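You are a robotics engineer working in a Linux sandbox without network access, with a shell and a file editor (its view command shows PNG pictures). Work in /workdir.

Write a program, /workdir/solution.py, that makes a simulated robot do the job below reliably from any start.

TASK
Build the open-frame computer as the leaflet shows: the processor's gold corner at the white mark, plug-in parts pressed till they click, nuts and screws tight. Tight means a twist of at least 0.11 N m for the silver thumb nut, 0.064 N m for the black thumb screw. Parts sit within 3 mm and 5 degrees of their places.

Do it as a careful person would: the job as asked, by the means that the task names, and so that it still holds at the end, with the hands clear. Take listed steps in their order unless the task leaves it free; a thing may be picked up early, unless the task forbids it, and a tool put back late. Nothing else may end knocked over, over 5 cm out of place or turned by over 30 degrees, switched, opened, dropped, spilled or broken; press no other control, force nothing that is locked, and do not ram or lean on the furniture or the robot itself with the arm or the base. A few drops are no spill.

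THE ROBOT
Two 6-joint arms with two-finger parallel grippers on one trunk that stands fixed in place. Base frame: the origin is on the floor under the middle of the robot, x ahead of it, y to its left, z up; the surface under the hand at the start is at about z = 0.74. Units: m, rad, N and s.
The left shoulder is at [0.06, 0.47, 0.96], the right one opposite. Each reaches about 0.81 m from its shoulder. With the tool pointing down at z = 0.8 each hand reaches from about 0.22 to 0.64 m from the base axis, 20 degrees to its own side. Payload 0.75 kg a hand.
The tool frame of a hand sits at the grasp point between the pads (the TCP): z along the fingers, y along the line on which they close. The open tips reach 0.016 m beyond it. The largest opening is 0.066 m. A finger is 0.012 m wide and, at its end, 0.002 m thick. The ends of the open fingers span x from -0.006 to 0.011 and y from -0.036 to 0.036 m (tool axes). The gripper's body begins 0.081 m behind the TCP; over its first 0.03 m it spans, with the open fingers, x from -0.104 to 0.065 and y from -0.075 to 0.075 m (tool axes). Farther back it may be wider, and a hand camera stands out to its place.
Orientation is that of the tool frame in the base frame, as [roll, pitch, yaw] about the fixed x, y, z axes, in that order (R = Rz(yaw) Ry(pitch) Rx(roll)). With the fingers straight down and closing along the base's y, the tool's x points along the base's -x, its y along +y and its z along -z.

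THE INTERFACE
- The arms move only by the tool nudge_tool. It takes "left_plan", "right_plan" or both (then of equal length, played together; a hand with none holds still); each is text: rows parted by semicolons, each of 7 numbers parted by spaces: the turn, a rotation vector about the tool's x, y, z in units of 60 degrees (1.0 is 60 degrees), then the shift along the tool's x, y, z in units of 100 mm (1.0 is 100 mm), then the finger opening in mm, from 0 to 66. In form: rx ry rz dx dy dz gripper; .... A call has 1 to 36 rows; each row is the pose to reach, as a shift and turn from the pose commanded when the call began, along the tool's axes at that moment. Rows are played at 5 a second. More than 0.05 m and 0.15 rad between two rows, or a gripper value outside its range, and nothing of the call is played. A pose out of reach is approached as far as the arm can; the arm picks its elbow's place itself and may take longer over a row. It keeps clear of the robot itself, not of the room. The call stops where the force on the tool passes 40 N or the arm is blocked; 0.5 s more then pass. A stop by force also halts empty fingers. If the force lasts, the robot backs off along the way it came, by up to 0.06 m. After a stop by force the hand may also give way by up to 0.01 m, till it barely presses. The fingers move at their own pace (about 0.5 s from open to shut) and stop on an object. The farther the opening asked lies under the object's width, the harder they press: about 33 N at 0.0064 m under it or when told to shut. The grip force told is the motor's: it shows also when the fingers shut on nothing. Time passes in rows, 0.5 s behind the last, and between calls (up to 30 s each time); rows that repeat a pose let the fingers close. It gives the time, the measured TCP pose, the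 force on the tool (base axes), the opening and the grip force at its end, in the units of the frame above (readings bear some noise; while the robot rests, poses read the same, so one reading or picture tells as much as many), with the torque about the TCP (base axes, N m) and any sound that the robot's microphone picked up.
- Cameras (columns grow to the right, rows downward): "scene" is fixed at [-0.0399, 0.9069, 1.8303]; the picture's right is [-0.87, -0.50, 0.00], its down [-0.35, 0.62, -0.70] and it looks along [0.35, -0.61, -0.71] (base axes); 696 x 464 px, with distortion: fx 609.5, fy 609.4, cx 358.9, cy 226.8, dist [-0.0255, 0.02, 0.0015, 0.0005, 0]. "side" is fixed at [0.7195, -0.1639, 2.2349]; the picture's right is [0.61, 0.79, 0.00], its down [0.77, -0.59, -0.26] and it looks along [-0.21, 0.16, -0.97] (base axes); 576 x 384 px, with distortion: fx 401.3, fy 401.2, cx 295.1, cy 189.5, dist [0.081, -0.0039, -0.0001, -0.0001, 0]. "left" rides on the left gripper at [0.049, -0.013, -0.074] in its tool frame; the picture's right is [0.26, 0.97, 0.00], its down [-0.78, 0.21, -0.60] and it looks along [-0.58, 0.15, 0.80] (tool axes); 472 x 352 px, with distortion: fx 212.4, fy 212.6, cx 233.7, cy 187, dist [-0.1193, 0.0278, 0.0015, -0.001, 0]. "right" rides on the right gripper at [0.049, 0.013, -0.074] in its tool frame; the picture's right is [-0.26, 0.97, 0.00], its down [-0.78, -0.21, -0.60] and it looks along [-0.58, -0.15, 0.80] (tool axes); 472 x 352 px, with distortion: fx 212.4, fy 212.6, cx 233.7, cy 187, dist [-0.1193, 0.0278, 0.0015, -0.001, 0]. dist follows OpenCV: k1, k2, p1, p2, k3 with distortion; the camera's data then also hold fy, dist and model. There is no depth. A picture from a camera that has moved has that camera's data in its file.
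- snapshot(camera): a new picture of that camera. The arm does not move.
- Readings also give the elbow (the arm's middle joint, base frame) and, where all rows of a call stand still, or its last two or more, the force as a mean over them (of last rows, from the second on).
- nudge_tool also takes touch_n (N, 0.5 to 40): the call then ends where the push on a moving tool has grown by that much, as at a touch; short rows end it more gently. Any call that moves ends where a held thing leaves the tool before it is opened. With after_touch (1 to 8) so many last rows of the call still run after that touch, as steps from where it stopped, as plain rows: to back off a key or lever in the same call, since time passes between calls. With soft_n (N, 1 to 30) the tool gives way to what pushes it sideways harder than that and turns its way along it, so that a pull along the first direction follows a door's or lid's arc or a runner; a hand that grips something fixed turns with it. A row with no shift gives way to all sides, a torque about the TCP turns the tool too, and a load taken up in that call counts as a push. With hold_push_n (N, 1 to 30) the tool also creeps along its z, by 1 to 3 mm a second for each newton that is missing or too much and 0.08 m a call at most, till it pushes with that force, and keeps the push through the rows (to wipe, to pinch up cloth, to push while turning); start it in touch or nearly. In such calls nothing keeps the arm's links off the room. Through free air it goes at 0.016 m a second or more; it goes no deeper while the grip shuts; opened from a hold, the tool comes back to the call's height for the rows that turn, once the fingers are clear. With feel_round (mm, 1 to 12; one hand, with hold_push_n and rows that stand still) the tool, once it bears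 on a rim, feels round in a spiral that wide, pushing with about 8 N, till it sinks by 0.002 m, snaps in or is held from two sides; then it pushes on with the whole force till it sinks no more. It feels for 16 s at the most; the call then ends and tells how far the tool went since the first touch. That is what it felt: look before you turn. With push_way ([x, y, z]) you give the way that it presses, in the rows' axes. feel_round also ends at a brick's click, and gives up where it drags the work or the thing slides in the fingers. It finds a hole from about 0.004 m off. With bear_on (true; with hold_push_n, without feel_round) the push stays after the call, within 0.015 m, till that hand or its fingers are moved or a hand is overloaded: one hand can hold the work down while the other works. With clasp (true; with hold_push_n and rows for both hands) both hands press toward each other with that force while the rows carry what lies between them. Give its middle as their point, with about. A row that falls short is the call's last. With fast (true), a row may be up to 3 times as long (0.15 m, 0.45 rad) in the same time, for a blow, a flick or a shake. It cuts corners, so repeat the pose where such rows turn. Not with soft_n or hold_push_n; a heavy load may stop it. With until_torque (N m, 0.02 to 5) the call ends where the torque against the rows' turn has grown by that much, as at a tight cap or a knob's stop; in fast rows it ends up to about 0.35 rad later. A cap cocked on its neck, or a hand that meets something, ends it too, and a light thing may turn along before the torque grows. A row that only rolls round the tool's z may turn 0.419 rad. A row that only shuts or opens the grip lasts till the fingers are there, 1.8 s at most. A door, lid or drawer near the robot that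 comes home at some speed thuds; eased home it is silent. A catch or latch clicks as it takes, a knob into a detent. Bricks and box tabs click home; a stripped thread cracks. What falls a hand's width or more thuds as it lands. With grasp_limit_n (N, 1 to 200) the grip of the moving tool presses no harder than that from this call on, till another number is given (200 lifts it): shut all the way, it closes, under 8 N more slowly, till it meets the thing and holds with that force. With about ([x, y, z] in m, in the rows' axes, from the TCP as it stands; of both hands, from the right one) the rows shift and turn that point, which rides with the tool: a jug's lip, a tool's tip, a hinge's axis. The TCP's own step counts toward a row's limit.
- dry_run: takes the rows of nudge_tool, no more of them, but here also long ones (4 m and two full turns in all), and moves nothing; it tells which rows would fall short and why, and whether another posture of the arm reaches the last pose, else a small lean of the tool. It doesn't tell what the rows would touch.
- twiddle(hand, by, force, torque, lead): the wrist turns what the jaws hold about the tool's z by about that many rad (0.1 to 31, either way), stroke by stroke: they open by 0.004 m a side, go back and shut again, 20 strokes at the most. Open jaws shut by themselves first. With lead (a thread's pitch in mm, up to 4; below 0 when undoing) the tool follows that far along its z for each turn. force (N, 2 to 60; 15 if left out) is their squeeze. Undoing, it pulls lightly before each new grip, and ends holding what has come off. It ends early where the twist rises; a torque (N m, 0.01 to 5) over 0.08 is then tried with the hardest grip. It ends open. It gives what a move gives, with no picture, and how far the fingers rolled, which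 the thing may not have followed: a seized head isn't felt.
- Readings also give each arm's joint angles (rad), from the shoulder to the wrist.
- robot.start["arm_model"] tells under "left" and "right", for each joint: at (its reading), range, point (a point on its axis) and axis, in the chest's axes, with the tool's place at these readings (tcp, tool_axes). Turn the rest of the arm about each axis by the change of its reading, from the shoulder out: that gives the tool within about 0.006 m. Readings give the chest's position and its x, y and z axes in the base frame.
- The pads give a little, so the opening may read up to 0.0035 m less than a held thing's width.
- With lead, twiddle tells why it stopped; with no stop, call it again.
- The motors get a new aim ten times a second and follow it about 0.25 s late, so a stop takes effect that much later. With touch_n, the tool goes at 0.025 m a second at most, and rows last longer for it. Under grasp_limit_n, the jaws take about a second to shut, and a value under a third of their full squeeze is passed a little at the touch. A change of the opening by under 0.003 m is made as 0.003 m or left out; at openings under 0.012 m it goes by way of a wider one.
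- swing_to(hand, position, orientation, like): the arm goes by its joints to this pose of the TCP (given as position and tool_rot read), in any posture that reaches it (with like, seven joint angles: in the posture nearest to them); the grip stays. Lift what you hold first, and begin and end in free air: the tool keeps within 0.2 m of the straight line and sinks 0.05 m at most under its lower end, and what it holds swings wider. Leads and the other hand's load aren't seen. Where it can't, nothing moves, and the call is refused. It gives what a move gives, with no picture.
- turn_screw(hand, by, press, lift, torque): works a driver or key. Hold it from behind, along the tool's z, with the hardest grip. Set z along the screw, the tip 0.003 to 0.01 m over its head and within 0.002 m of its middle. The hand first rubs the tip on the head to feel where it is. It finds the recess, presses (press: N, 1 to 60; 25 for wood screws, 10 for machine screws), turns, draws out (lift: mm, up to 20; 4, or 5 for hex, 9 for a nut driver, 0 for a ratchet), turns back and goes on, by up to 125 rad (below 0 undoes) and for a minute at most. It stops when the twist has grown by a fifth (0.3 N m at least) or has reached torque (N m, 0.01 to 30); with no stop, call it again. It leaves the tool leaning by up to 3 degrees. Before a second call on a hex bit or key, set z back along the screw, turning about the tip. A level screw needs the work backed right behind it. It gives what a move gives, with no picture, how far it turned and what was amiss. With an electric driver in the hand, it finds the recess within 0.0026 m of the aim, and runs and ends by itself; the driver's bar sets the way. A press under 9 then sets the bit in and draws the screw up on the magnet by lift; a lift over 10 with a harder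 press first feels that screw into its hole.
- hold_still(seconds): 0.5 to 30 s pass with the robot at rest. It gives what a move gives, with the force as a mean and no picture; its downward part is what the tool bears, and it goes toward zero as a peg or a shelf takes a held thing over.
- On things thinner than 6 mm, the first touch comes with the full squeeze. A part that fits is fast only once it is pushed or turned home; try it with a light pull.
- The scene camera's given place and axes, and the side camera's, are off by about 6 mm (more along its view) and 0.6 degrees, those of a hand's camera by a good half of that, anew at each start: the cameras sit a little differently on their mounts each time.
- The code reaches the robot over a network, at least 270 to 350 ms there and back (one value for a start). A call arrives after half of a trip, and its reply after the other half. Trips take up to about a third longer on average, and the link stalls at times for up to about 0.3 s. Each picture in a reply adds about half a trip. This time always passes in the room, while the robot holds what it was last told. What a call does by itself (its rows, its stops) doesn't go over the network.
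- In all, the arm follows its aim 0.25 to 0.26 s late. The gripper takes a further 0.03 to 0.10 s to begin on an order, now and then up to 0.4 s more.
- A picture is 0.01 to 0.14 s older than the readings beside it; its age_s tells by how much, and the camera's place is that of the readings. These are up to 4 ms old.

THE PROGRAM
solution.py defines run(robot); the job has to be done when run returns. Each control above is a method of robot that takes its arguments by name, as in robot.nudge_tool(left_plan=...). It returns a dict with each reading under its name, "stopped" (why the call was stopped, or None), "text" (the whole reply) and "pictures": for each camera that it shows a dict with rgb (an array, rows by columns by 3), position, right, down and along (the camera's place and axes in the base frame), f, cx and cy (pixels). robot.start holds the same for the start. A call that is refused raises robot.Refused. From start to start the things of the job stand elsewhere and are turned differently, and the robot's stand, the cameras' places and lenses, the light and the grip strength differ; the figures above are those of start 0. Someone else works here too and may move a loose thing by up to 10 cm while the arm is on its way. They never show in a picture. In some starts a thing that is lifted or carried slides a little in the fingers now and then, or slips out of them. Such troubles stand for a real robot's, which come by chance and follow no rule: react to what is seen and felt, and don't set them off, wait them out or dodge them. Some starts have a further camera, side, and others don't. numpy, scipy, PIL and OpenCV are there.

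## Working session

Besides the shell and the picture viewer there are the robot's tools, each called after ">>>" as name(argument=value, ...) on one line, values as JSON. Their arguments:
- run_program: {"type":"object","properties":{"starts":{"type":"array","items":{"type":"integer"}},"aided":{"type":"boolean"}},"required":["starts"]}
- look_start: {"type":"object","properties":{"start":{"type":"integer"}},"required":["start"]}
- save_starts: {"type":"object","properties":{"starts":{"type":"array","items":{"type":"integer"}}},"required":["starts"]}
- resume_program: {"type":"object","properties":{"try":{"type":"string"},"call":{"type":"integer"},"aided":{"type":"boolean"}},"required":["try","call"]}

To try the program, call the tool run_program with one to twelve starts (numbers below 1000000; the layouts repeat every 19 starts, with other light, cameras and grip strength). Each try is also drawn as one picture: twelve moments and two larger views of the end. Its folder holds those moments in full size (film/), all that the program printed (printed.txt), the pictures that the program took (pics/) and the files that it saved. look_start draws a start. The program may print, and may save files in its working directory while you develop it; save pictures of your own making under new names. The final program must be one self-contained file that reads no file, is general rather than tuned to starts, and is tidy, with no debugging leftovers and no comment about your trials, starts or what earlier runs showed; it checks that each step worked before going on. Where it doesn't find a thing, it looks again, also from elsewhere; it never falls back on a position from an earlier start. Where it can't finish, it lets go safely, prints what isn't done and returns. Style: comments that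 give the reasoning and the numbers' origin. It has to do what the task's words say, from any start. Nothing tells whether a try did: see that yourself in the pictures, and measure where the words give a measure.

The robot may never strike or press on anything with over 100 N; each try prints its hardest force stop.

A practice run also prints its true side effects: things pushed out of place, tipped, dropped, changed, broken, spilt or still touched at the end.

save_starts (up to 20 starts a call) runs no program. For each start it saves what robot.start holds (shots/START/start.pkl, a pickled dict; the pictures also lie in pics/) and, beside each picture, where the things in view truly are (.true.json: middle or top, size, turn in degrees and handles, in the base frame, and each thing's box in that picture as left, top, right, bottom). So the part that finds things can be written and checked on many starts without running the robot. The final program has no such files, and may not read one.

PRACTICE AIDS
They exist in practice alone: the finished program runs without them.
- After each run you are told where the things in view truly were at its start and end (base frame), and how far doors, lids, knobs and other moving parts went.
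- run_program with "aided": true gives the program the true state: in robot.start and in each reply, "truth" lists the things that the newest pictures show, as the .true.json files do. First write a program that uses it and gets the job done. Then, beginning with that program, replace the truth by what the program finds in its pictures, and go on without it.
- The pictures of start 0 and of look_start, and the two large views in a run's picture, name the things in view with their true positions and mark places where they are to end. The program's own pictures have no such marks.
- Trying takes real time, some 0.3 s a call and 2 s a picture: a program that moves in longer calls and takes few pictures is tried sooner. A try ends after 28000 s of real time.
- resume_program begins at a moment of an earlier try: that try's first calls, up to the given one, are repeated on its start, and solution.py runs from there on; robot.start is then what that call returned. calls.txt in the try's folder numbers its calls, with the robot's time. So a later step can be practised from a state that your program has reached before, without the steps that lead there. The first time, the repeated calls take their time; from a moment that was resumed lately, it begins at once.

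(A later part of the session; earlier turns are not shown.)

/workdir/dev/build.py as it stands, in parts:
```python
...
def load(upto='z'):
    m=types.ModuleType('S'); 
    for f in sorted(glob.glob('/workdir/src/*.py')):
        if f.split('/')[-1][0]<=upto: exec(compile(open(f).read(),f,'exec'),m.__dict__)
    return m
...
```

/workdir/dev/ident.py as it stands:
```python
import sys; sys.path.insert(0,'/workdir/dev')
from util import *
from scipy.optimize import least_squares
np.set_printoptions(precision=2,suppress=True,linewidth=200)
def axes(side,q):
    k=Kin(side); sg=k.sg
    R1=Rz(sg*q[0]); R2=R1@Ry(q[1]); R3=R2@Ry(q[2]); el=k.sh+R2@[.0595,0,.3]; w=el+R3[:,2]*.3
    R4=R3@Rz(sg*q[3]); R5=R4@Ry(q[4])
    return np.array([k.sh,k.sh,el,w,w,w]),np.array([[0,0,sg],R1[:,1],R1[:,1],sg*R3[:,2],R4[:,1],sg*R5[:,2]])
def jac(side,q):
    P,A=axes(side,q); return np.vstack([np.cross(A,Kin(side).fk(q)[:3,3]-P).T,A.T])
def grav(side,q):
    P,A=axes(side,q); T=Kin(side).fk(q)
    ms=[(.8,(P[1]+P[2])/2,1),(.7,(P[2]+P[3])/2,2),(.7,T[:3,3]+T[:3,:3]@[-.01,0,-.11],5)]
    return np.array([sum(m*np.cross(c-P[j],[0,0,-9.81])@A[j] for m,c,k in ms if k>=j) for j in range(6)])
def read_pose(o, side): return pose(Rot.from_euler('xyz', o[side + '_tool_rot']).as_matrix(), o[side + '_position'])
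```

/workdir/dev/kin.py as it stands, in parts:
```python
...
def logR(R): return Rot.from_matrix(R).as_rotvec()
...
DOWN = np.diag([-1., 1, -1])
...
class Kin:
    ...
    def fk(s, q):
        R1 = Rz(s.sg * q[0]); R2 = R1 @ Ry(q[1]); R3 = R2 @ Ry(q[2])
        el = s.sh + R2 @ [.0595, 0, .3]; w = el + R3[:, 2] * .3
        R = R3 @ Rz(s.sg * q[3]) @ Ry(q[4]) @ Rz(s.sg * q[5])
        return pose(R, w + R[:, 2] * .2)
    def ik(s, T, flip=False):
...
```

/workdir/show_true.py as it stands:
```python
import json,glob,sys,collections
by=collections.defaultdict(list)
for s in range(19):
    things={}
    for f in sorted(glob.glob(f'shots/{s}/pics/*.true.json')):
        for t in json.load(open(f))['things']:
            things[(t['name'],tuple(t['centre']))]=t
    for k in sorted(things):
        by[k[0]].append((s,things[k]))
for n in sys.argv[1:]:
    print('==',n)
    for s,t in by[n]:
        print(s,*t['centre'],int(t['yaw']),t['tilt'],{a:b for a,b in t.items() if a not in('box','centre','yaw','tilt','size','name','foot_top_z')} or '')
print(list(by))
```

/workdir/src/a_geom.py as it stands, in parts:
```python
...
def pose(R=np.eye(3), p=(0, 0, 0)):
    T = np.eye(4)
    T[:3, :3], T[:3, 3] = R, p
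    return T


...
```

View /tmp/a.png

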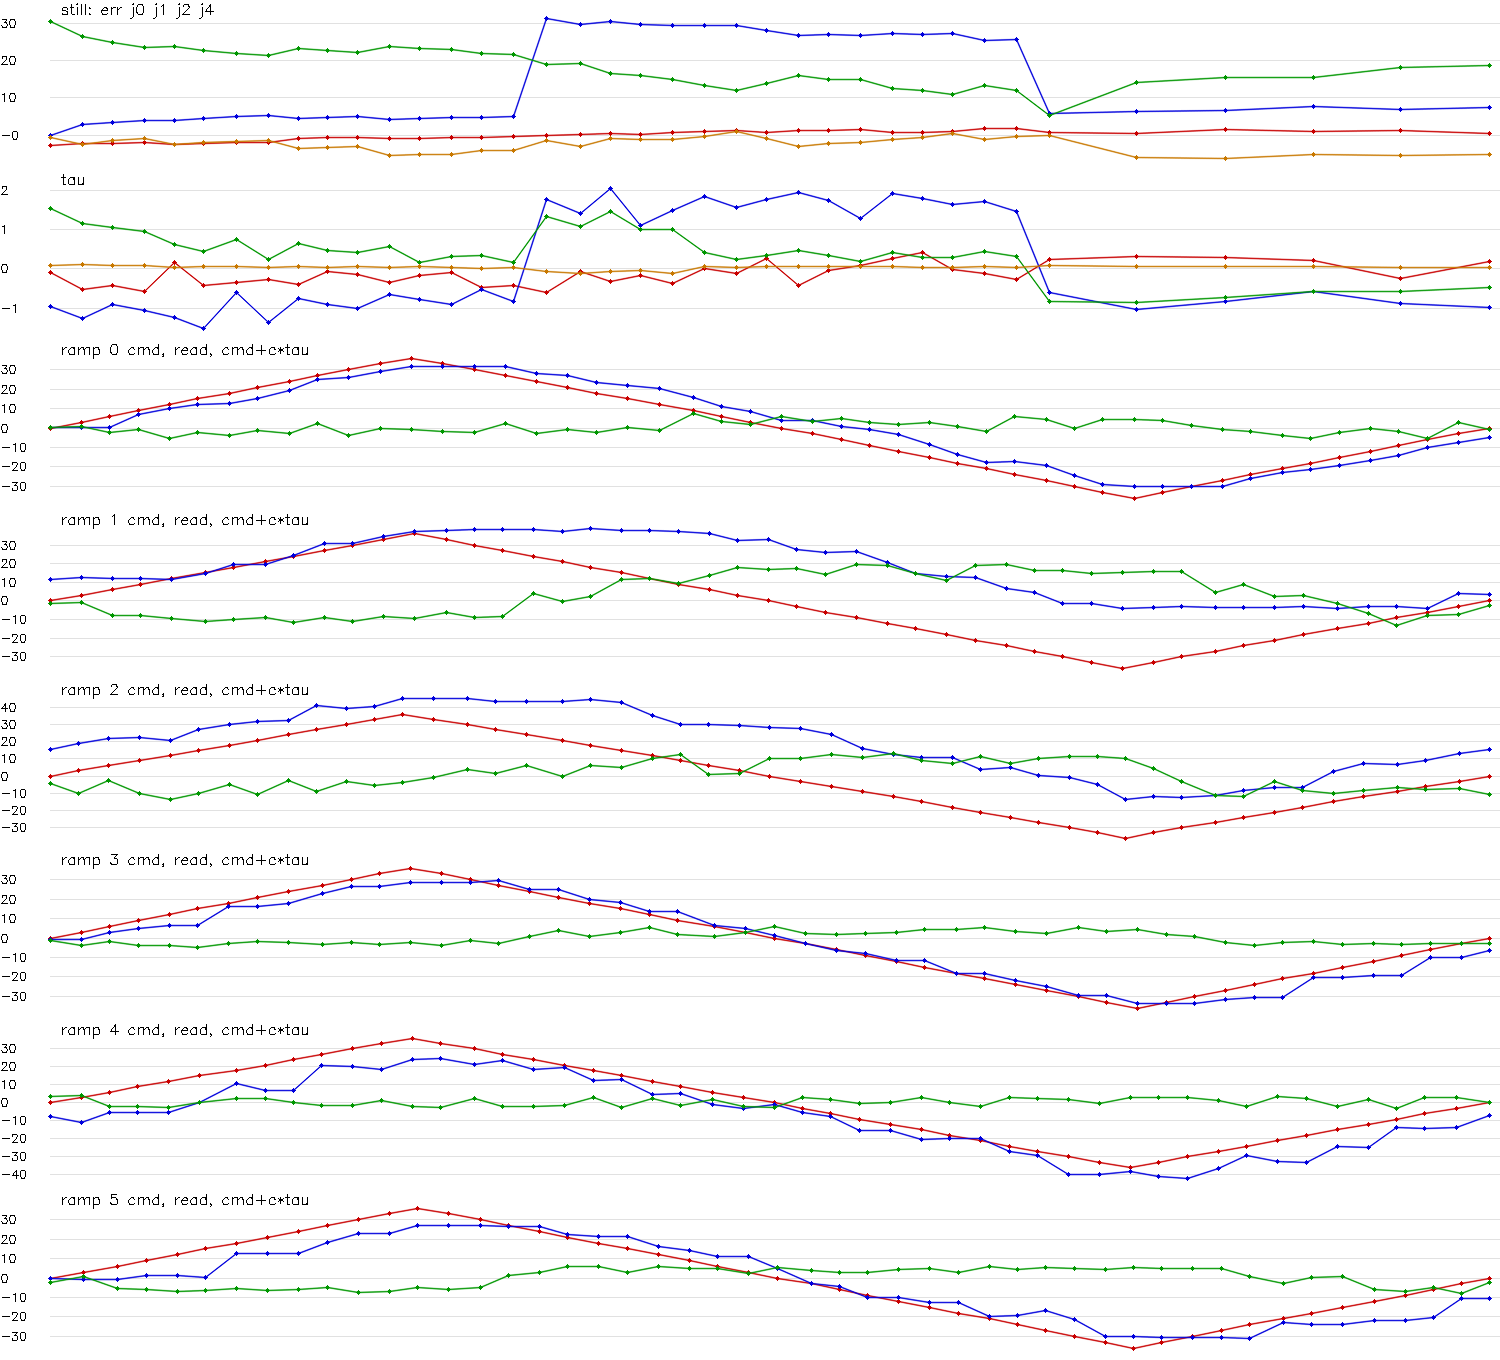

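```bash
cd /workdir; export OMP_NUM_THREADS=1; cat > /tmp/t6.py <<'E'
import sys; sys.path.insert(0,'/workdir/dev')
from ident import *
np.set_printoptions(precision=1,suppress=True,linewidth=200)
D=pickle.load(open('runs/009_start10/ctl.pkl','rb')); side='right'; k=Kin(side)
Q=lambda d:np.array(d['q'])[[0,1,3,4,5,6]]
for d in D[14:36]:
    print(d['tag'],d['t'],(Q(d)-k.ik(d['cmd']))*1e3,(k.ik(d['T'])-Q(d))*1e3,(d['T']-d['cmd'])[:3,3]*1e3,(k.fk(Q(d))-d['cmd'])[:3,3]*1e3)
e=np.array([(k.ik(d['T'])-Q(d))*1e3 for d in D]); print(e.mean(0),e.std(0))
e=np.array([np.r_[(d['T']-k.fk(Q(d)))[:3,3],logR(d['T'][:3,:3]@k.fk(Q(d))[:3,:3].T)]*1e3 for d in D]); print(np.round(e.mean(0),2).tolist(),np.round(e.std(0),2).tolist())
print(np.unique(np.array([Q(d)[1] for d in D]))[:40].tolist())
for tag in dict.fromkeys(d['tag'] for d in D if d['tag'].startswith('dith')):
    A=[d for d in D if d['tag']==tag]; e=np.array([Q(d)-k.ik(d['cmd']) for d in A])*1e3; print(tag,e.mean(0),e.std(0))
E
python3 /tmp/t6.py
```

```text
still 20.5 [-0.1  4.6 21.8  2.  -4.  -7.1] [-0.5  0.3  0.  -1.2 -0.2  0.6] [-2.9 -4.2 -8.8] [-3.3 -3.9 -8.7]
still 21.9 [-0.1  6.6 21.8  2.  -4.  -7.1] [-0.2 -1.7 -0.1 -1.2 -0.1  0.9] [-3.  -4.1 -8.8] [-3.4 -4.  -9.7]
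arrive 23.3 [-0.1 31.3 20.6  2.  -2.5 -7.1] [-0.1  0.1 -1.6 -1.   0.9 -1.3] [ -2.4  -3.1 -21.5] [ -2.7  -3.1 -21.9]
still 24.8 [-0.1 31.3 18.6  2.  -2.5 -7.1] [ 0.4 -1.5  0.8 -1.4 -0.6 -0.7] [ -2.4  -2.8 -20.8] [ -2.4  -2.7 -21.3]
still 26.1 [-0.1 29.3 16.6  2.  -2.5 -7.1] [ 0.5  1.2 -0.1 -1.4  1.6 -0.7] [ -2.3  -2.6 -20.3] [ -2.1  -2.3 -19.7]
still 27.4 [-0.1 29.3 16.6  2.  -0.5 -7.1] [ 0.2  0.3 -0.6 -0.1 -0.6  0. ] [ -2.3  -2.4 -19.7] [ -2.4  -2.7 -19.7]
still 28.8 [-0.1 29.3 15.6  2.  -0.5 -7.1] [ 0.9  0.1 -0.6 -1.7 -0.6  0.9] [ -2.2  -2.2 -19.3] [ -2.2  -2.5 -19.4]
still 30.2 [-0.1 29.3 15.6  2.  -0.5 -7.1] [ 1.2 -0.  -2.1 -1.1  0.2  1.1] [ -2.3  -1.9 -18.8] [ -2.2  -2.5 -19.4]
still 31.6 [-0.1 29.3 15.6  2.  -0.5 -7.1] [ 1.3  0.2 -3.5 -1.1  1.4  1.2] [ -2.3  -1.8 -18.5] [ -2.2  -2.5 -19.4]
still 32.9 [-0.1 27.3 15.6  2.  -2.5 -7.1] [ 0.9  0.8 -1.8  0.1  1.5  0.7] [ -2.3  -1.8 -18.3] [ -2.   -2.1 -18.4]
still 34.3 [-0.1 27.3 15.6  2.  -2.5 -7.1] [ 1.4 -0.6  0.5 -1.5 -0.7  1.4] [ -2.3  -1.9 -18.3] [ -2.   -2.1 -18.4]
still 35.6 [ 1.9 27.3 15.6  2.  -2.5 -7.1] [-0.5 -0.3 -0.6 -1.5  0.2  1.5] [ -2.3  -1.8 -18.1] [ -2.8  -1.6 -18.4]
still 37.0 [ 1.9 27.3 15.6  2.  -2.5 -7.1] [-0.4 -0.6 -0.7 -1.5  0.6  1.6] [ -2.4  -1.8 -17.9] [ -2.8  -1.6 -18.4]
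still 38.4 [ 1.9 25.3 15.6  2.  -2.5 -7.1] [-1.1  1.9 -3.   0.5  1.4  0.8] [ -2.2  -1.5 -17.5] [ -2.8  -1.5 -17.4]
still 39.7 [ 1.9 25.3 15.6  2.  -2.5 -7.1] [-1.1  1.8 -3.5  0.5  2.   0.8] [ -2.2  -1.5 -17.3] [ -2.8  -1.5 -17.4]
still 41.0 [ 1.9 25.3 15.6  2.  -2.5 -7.1] [-1.   2.1 -4.7  0.5  2.8  0.9] [ -2.2  -1.4 -17.1] [ -2.8  -1.5 -17.4]
still 42.4 [ 1.9 25.3 15.6  2.  -2.5 -7.1] [-0.2  0.1 -2.3 -1.1  1.3  1.8] [ -2.4  -1.5 -16.8] [ -2.8  -1.5 -17.4]
still 43.8 [ 1.9 25.3 13.6  2.  -2.5 -7.1] [-0.1  0.4 -1.5 -1.1  2.2  2. ] [ -2.4  -1.4 -16.6] [ -2.5  -1.2 -16.9]
arrive 45.2 [ 1.9  6.6  6.8  2.   0.  -5.1] [-1.  -0.8 -1.4 -1.5 -0.1  0.2] [-1.4 -1.  -4.5] [-2.3 -0.9 -5.3]
still 49.0 [-0.1  6.6 13.8  2.  -4.  -5.1] [ 0.6 -0.3  0.3 -0.2 -1.9 -0.5] [-2.1 -1.9 -7.3] [-2.1 -2.3 -7.4]
still 52.9 [-0.1  6.6 14.8  2.  -6.  -5.1] [ 1.7  0.   0.8 -1.4 -0.2  0.9] [-2.6 -2.  -7.9] [-2.  -2.2 -7.7]
still 56.7 [-0.1  7.6 16.8  2.  -6.  -5.1] [ 1.2  0.1 -1.4 -0.4  0.9  0.2] [-2.7 -2.2 -8.4] [-2.4 -2.7 -8.7]
[-0.1 -0.3 -0.5 -0.8  0.1  1.2] [0.7 0.9 1.3 0.8 1.2 1. ]
[0.23, 0.0, 0.3, 0.1, -1.07, -1.09] [0.32, 0.28, 0.38, 1.14, 0.93, 1.18]
[0.574, 0.576, 0.578, 0.579, 0.581, 0.583, 0.585, 0.586, 0.588, 0.59, 0.592, 0.593, 0.595, 0.597, 0.599, 0.6, 0.602, 0.604, 0.606, 0.607, 0.609, 0.611, 0.613, 0.614, 0.616, 0.618, 0.621]
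dith1.6_8_1 [ 1.3 20.4 19.3 -1.6 -7.3 -3.7] [1.3 2.9 2.4 1.8 2.6 1.3]
dith2.5_12_1 [ 0.8 18.5 17.6 -0.7 -5.5 -3.6] [1.3 1.7 2.6 1.1 3.1 1.5]
dith1.3_8_2 [ 1.3 18.5 19.  -1.4 -7.2 -3.1] [1.3 2.1 2.4 1.3 2.4 1. ]
dith1.5_16_2 [ 0.7 16.6 18.3 -1.2 -6.7 -3.5] [0.9 1.6 2.2 1.6 3.9 1.2]
```

```bash
cd /workdir
python3 show_true.py 'tower cooler' 'graphics card' 'cooler fan' 'open computer frame' | cut -c1-60 | grep -v "^\[" > /tmp/l.txt; python3 show_true.py 'silver thumb nut' 'black thumb screw' | grep -v "^\[" | cut -c1-50 > /tmp/m.txt; pr -2 -t -w 100 /tmp/l.txt; pr -2 -t -w 100 /tmp/m.txt; ls -la --time-style=full-iso runs/009_start10 runs/008_start10 | head -30
```

```text
== tower cooler					  == cooler fan
0 0.71 0.345 0.776 101 119			  0 0.409 0.383 0.792 -90 0
1 0.601 0.292 0.776 79 119			  1 0.425 0.277 0.792 -88 0
2 0.512 0.32 0.807 -90 0			  2 0.593 0.296 0.786 -94 0
3 0.563 0.471 0.778 -27 106			  3 0.422 0.42 0.792 -90 0
4 0.554 0.398 0.781 -105 114			  4 0.422 0.37 0.792 -90 0
5 0.539 0.321 0.781 146 125			  5 0.4 0.273 0.792 -93 0
6 0.512 0.37 0.807 -90 0			  6 0.602 0.378 0.786 -129 0
7 0.58 0.405 0.78 -147 117			  7 0.404 0.373 0.792 -86 0
8 0.512 0.37 0.807 -90 0			  8 0.597 0.358 0.786 72 0
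9 0.6 0.349 0.78 -24 118			  9 0.42 0.377 0.792 -91 0
10 0.512 0.37 0.807 -90 0			  10 0.6 0.421 0.786 121 0
11 0.584 0.36 0.778 -129 106			  11 0.404 0.38 0.792 -94 0
12 0.579 0.386 0.78 -156 117			  12 0.415 0.376 0.792 -87 0
13 0.593 0.4 0.776 88 119			  13 0.41 0.391 0.792 -87 0
14 0.55 0.446 0.78 -106 116			  14 0.417 0.426 0.792 -98 0
15 0.642 0.466 0.78 -142 119			  15 0.472 0.42 0.792 -90 0
16 0.6 0.35 0.778 -90 106			  16 0.42 0.37 0.792 -84 0
17 0.532 0.429 0.781 -111 107			  17 0.373 0.438 0.792 -83 0
18 0.537 0.453 0.781 0 112			  18 0.372 0.42 0.792 -90 0
== graphics card				  == open computer frame
0 0.606 -0.264 0.762 -96 86			  0 0.407 0.01 0.801 -90 0
1 0.508 -0.294 0.778 173 55			  1 0.407 -0.09 0.801 -90 0
2 0.57 -0.351 0.764 171 90			  2 0.407 -0.04 0.801 -90 0
3 0.592 -0.281 0.763 112 93			  3 0.407 0.06 0.801 -90 0
4 0.594 -0.293 0.763 -134 92			  4 0.407 0.01 0.801 -90 0
5 0.657 -0.459 0.758 -74 90			  5 0.407 -0.09 0.801 -90 0
6 0.558 -0.295 0.765 168 91			  6 0.407 0.01 0.801 -90 0
7 0.563 -0.226 0.789 43 23			  7 0.407 0.01 0.801 -90 0
8 0.594 -0.317 0.762 -72 86			  8 0.407 0.01 0.801 -90 0
9 0.572 -0.27 0.764 19 91			  9 0.407 0.01 0.801 -90 0
10 0.517 -0.299 0.8 -90 0			  10 0.407 0.01 0.801 -90 0
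11 0.517 -0.299 0.8 -90 0			  11 0.407 0.01 0.801 -90 0
12 0.56 -0.239 0.786 27 46			  12 0.407 0.01 0.801 -90 0
13 0.591 -0.262 0.762 87 94			  13 0.407 0.01 0.801 -90 0
14 0.579 -0.249 0.781 77 85			  14 0.407 0.06 0.801 -90 0
15 0.599 -0.247 0.765 168 90			  15 0.457 0.06 0.801 -90 0
16 0.57 -0.302 0.764 134 92			  16 0.407 0.01 0.801 -90 0
17 0.468 -0.249 0.8 -90 0			  17 0.357 0.06 0.801 -90 0
18 0.472 -0.252 0.8 -91 0			  18 0.357 0.06 0.801 -90 0
== silver thumb nut				  == black thumb screw
0 0.289 -0.178 0.749 -22 48			  0 0.263 -0.358 0.753 54 90
0 0.303 -0.228 0.753 112 0			  0 0.312 -0.406 0.753 115 90
1 0.273 -0.358 0.753 -89 0			  1 0.27 -0.479 0.753 62 90
1 0.32 -0.307 0.753 43 0			  1 0.301 -0.435 0.759 -95 0
2 0.286 -0.243 0.753 -34 0			  2 0.255 -0.415 0.747 -68 90
2 0.292 -0.315 0.753 -90 0			  2 0.271 -0.373 0.753 -146 90
3 0.271 -0.159 0.753 -69 0			  3 0.297 -0.332 0.759 -90 0
3 0.299 -0.207 0.753 61 0			  3 0.31 -0.247 0.753 -43 90
4 0.253 -0.286 0.748 -5 14			  4 0.222 -0.322 0.747 136 90
4 0.267 -0.209 0.753 -107 0			  4 0.248 -0.4 0.747 149 90
5 0.281 -0.28 0.749 4 90			  5 0.253 -0.434 0.747 -90 90
5 0.307 -0.372 0.753 -87 0			  5 0.285 -0.479 0.753 -13 90
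6 0.27 -0.186 0.753 32 0			  6 0.273 -0.342 0.753 166 90
6 0.311 -0.266 0.753 -96 0			  6 0.305 -0.298 0.753 13 90
7 0.251 -0.272 0.749 -92 90			  7 0.264 -0.398 0.753 3 90
7 0.292 -0.215 0.753 -90 0			  7 0.27 -0.312 0.753 58 90
8 0.25 -0.241 0.749 -92 90			  8 0.26 -0.341 0.753 43 90
8 0.278 -0.295 0.753 -95 0			  8 0.262 -0.408 0.753 -50 90
9 0.243 -0.197 0.749 -87 90			  9 0.269 -0.331 0.753 61 90
9 0.294 -0.281 0.753 134 0			  9 0.328 -0.4 0.753 13 90
10 0.25 -0.281 0.749 -86 90			  10 0.27 -0.363 0.753 65 90
10 0.309 -0.215 0.753 -172 0			  10 0.297 -0.33 0.759 -90 0
11 0.272 -0.24 0.753 107 0			  11 0.233 -0.319 0.747 24 90
11 0.305 -0.277 0.753 140 0			  11 0.26 -0.387 0.753 69 90
12 0.274 -0.273 0.753 25 0			  12 0.271 -0.359 0.753 60 90
12 0.304 -0.227 0.753 -179 0			  12 0.297 -0.33 0.759 -90 0
13 0.247 -0.255 0.747 -137 0			  13 0.263 -0.304 0.753 63 90
13 0.292 -0.215 0.753 -90 0			  13 0.345 -0.397 0.753 46 90
14 0.264 -0.242 0.753 -77 0			  14 0.278 -0.32 0.753 -22 90
14 0.278 -0.19 0.753 103 0			  14 0.297 -0.28 0.759 -90 0
15 0.304 -0.13 0.747 55 0			  15 0.304 -0.25 0.747 -90 90
15 0.342 -0.215 0.753 -90 0			  15 0.368 -0.358 0.753 129 90
16 0.276 -0.216 0.753 -143 0			  16 0.291 -0.406 0.753 79 90
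16 0.292 -0.265 0.753 -90 0			  16 0.297 -0.3 0.753 50 90
17 0.204 -0.239 0.748 55 18			  17 0.227 -0.295 0.753 30 90
17 0.259 -0.199 0.753 156 0			  17 0.232 -0.36 0.753 -132 90
18 0.236 -0.12 0.749 3 90			  18 0.221 -0.301 0.753 -167 90
18 0.239 -0.177 0.753 43 0			  18 0.221 -0.256 0.753 -168 90
runs/008_start10:
total 1312
drwxr-xr-x  4 agent agent    4096 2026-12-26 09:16:29.678893891 +0000 .
drwxr-xr-x 13 agent agent    4096 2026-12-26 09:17:20.490891609 +0000 ..
-rw-r--r--  1 agent agent    7450 1970-01-01 00:00:00.000000000 +0000 calls.txt
drwxr-xr-x  2 agent agent    4096 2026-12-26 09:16:29.666893892 +0000 film
-rw-r--r--  1 agent agent 1305278 1970-01-01 00:00:00.000000000 +0000 film.png
drwxr-xr-x  2 agent agent    4096 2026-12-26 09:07:43.877103044 +0000 pics
-rw-r--r--  1 agent agent     901 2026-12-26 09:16:08.483116364 +0000 printed.txt
-rw-r--r--  1 agent agent    7200 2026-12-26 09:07:43.324952677 +0000 solution.py

runs/009_start10:
total 1476
drwxr-xr-x  4 agent agent    4096 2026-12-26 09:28:29.414861569 +0000 .
drwxr-xr-x 13 agent agent    4096 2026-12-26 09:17:20.490891609 +0000 ..
-rw-r--r--  1 agent agent    8554 1970-01-01 00:00:00.000000000 +0000 calls.txt
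-rw-r--r--  1 agent agent  187232 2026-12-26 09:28:08.121535235 +0000 ctl.pkl
drwxr-xr-x  2 agent agent    4096 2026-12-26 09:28:29.390861570 +0000 film
-rw-r--r--  1 agent agent 1283319 1970-01-01 00:00:00.000000000 +0000 film.png
drwxr-xr-x  2 agent agent    4096 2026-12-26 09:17:21.036171073 +0000 pics
-rw-r--r--  1 agent agent       0 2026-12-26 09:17:21.001559625 +0000 printed.txt
-rw-r--r--  1 agent agent    7204 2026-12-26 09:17:20.501512678 +0000 solution.py
```

```bash
cd /workdir; ls; ls src dev dev/m runs; wc -l src/* dev/*.py
```

```text
dev
pics
runs
shots
show_true.py
solution.py
src
start0
dev:
arm0.py
build.py
crop.py
e1.py
e2.py
e3.py
e4.py
e5.py
fitm.py
ident.py
kin.py
m
sheet.py
util.py

dev/m:
cooler.txt
fan.txt
finger.txt
frame.txt
gpu.txt
ltray.txt
rtray.txt

runs:
002_start10
003_start10
004_start10
005_start13
005_start4
005_start9
006_start13
007_start10
007_start13
008_start10
009_start10

src:
a_geom.py
b_mat.py
d_vision.py
  222 src/a_geom.py
   15 src/b_mat.py
  205 src/d_vision.py
   46 dev/arm0.py
   10 dev/build.py
   10 dev/crop.py
   38 dev/e1.py
   30 dev/e2.py
   13 dev/e3.py
   23 dev/e4.py
   27 dev/e5.py
   96 dev/fitm.py
   16 dev/ident.py
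   49 dev/kin.py
   14 dev/sheet.py
   39 dev/util.py
  853 total
```

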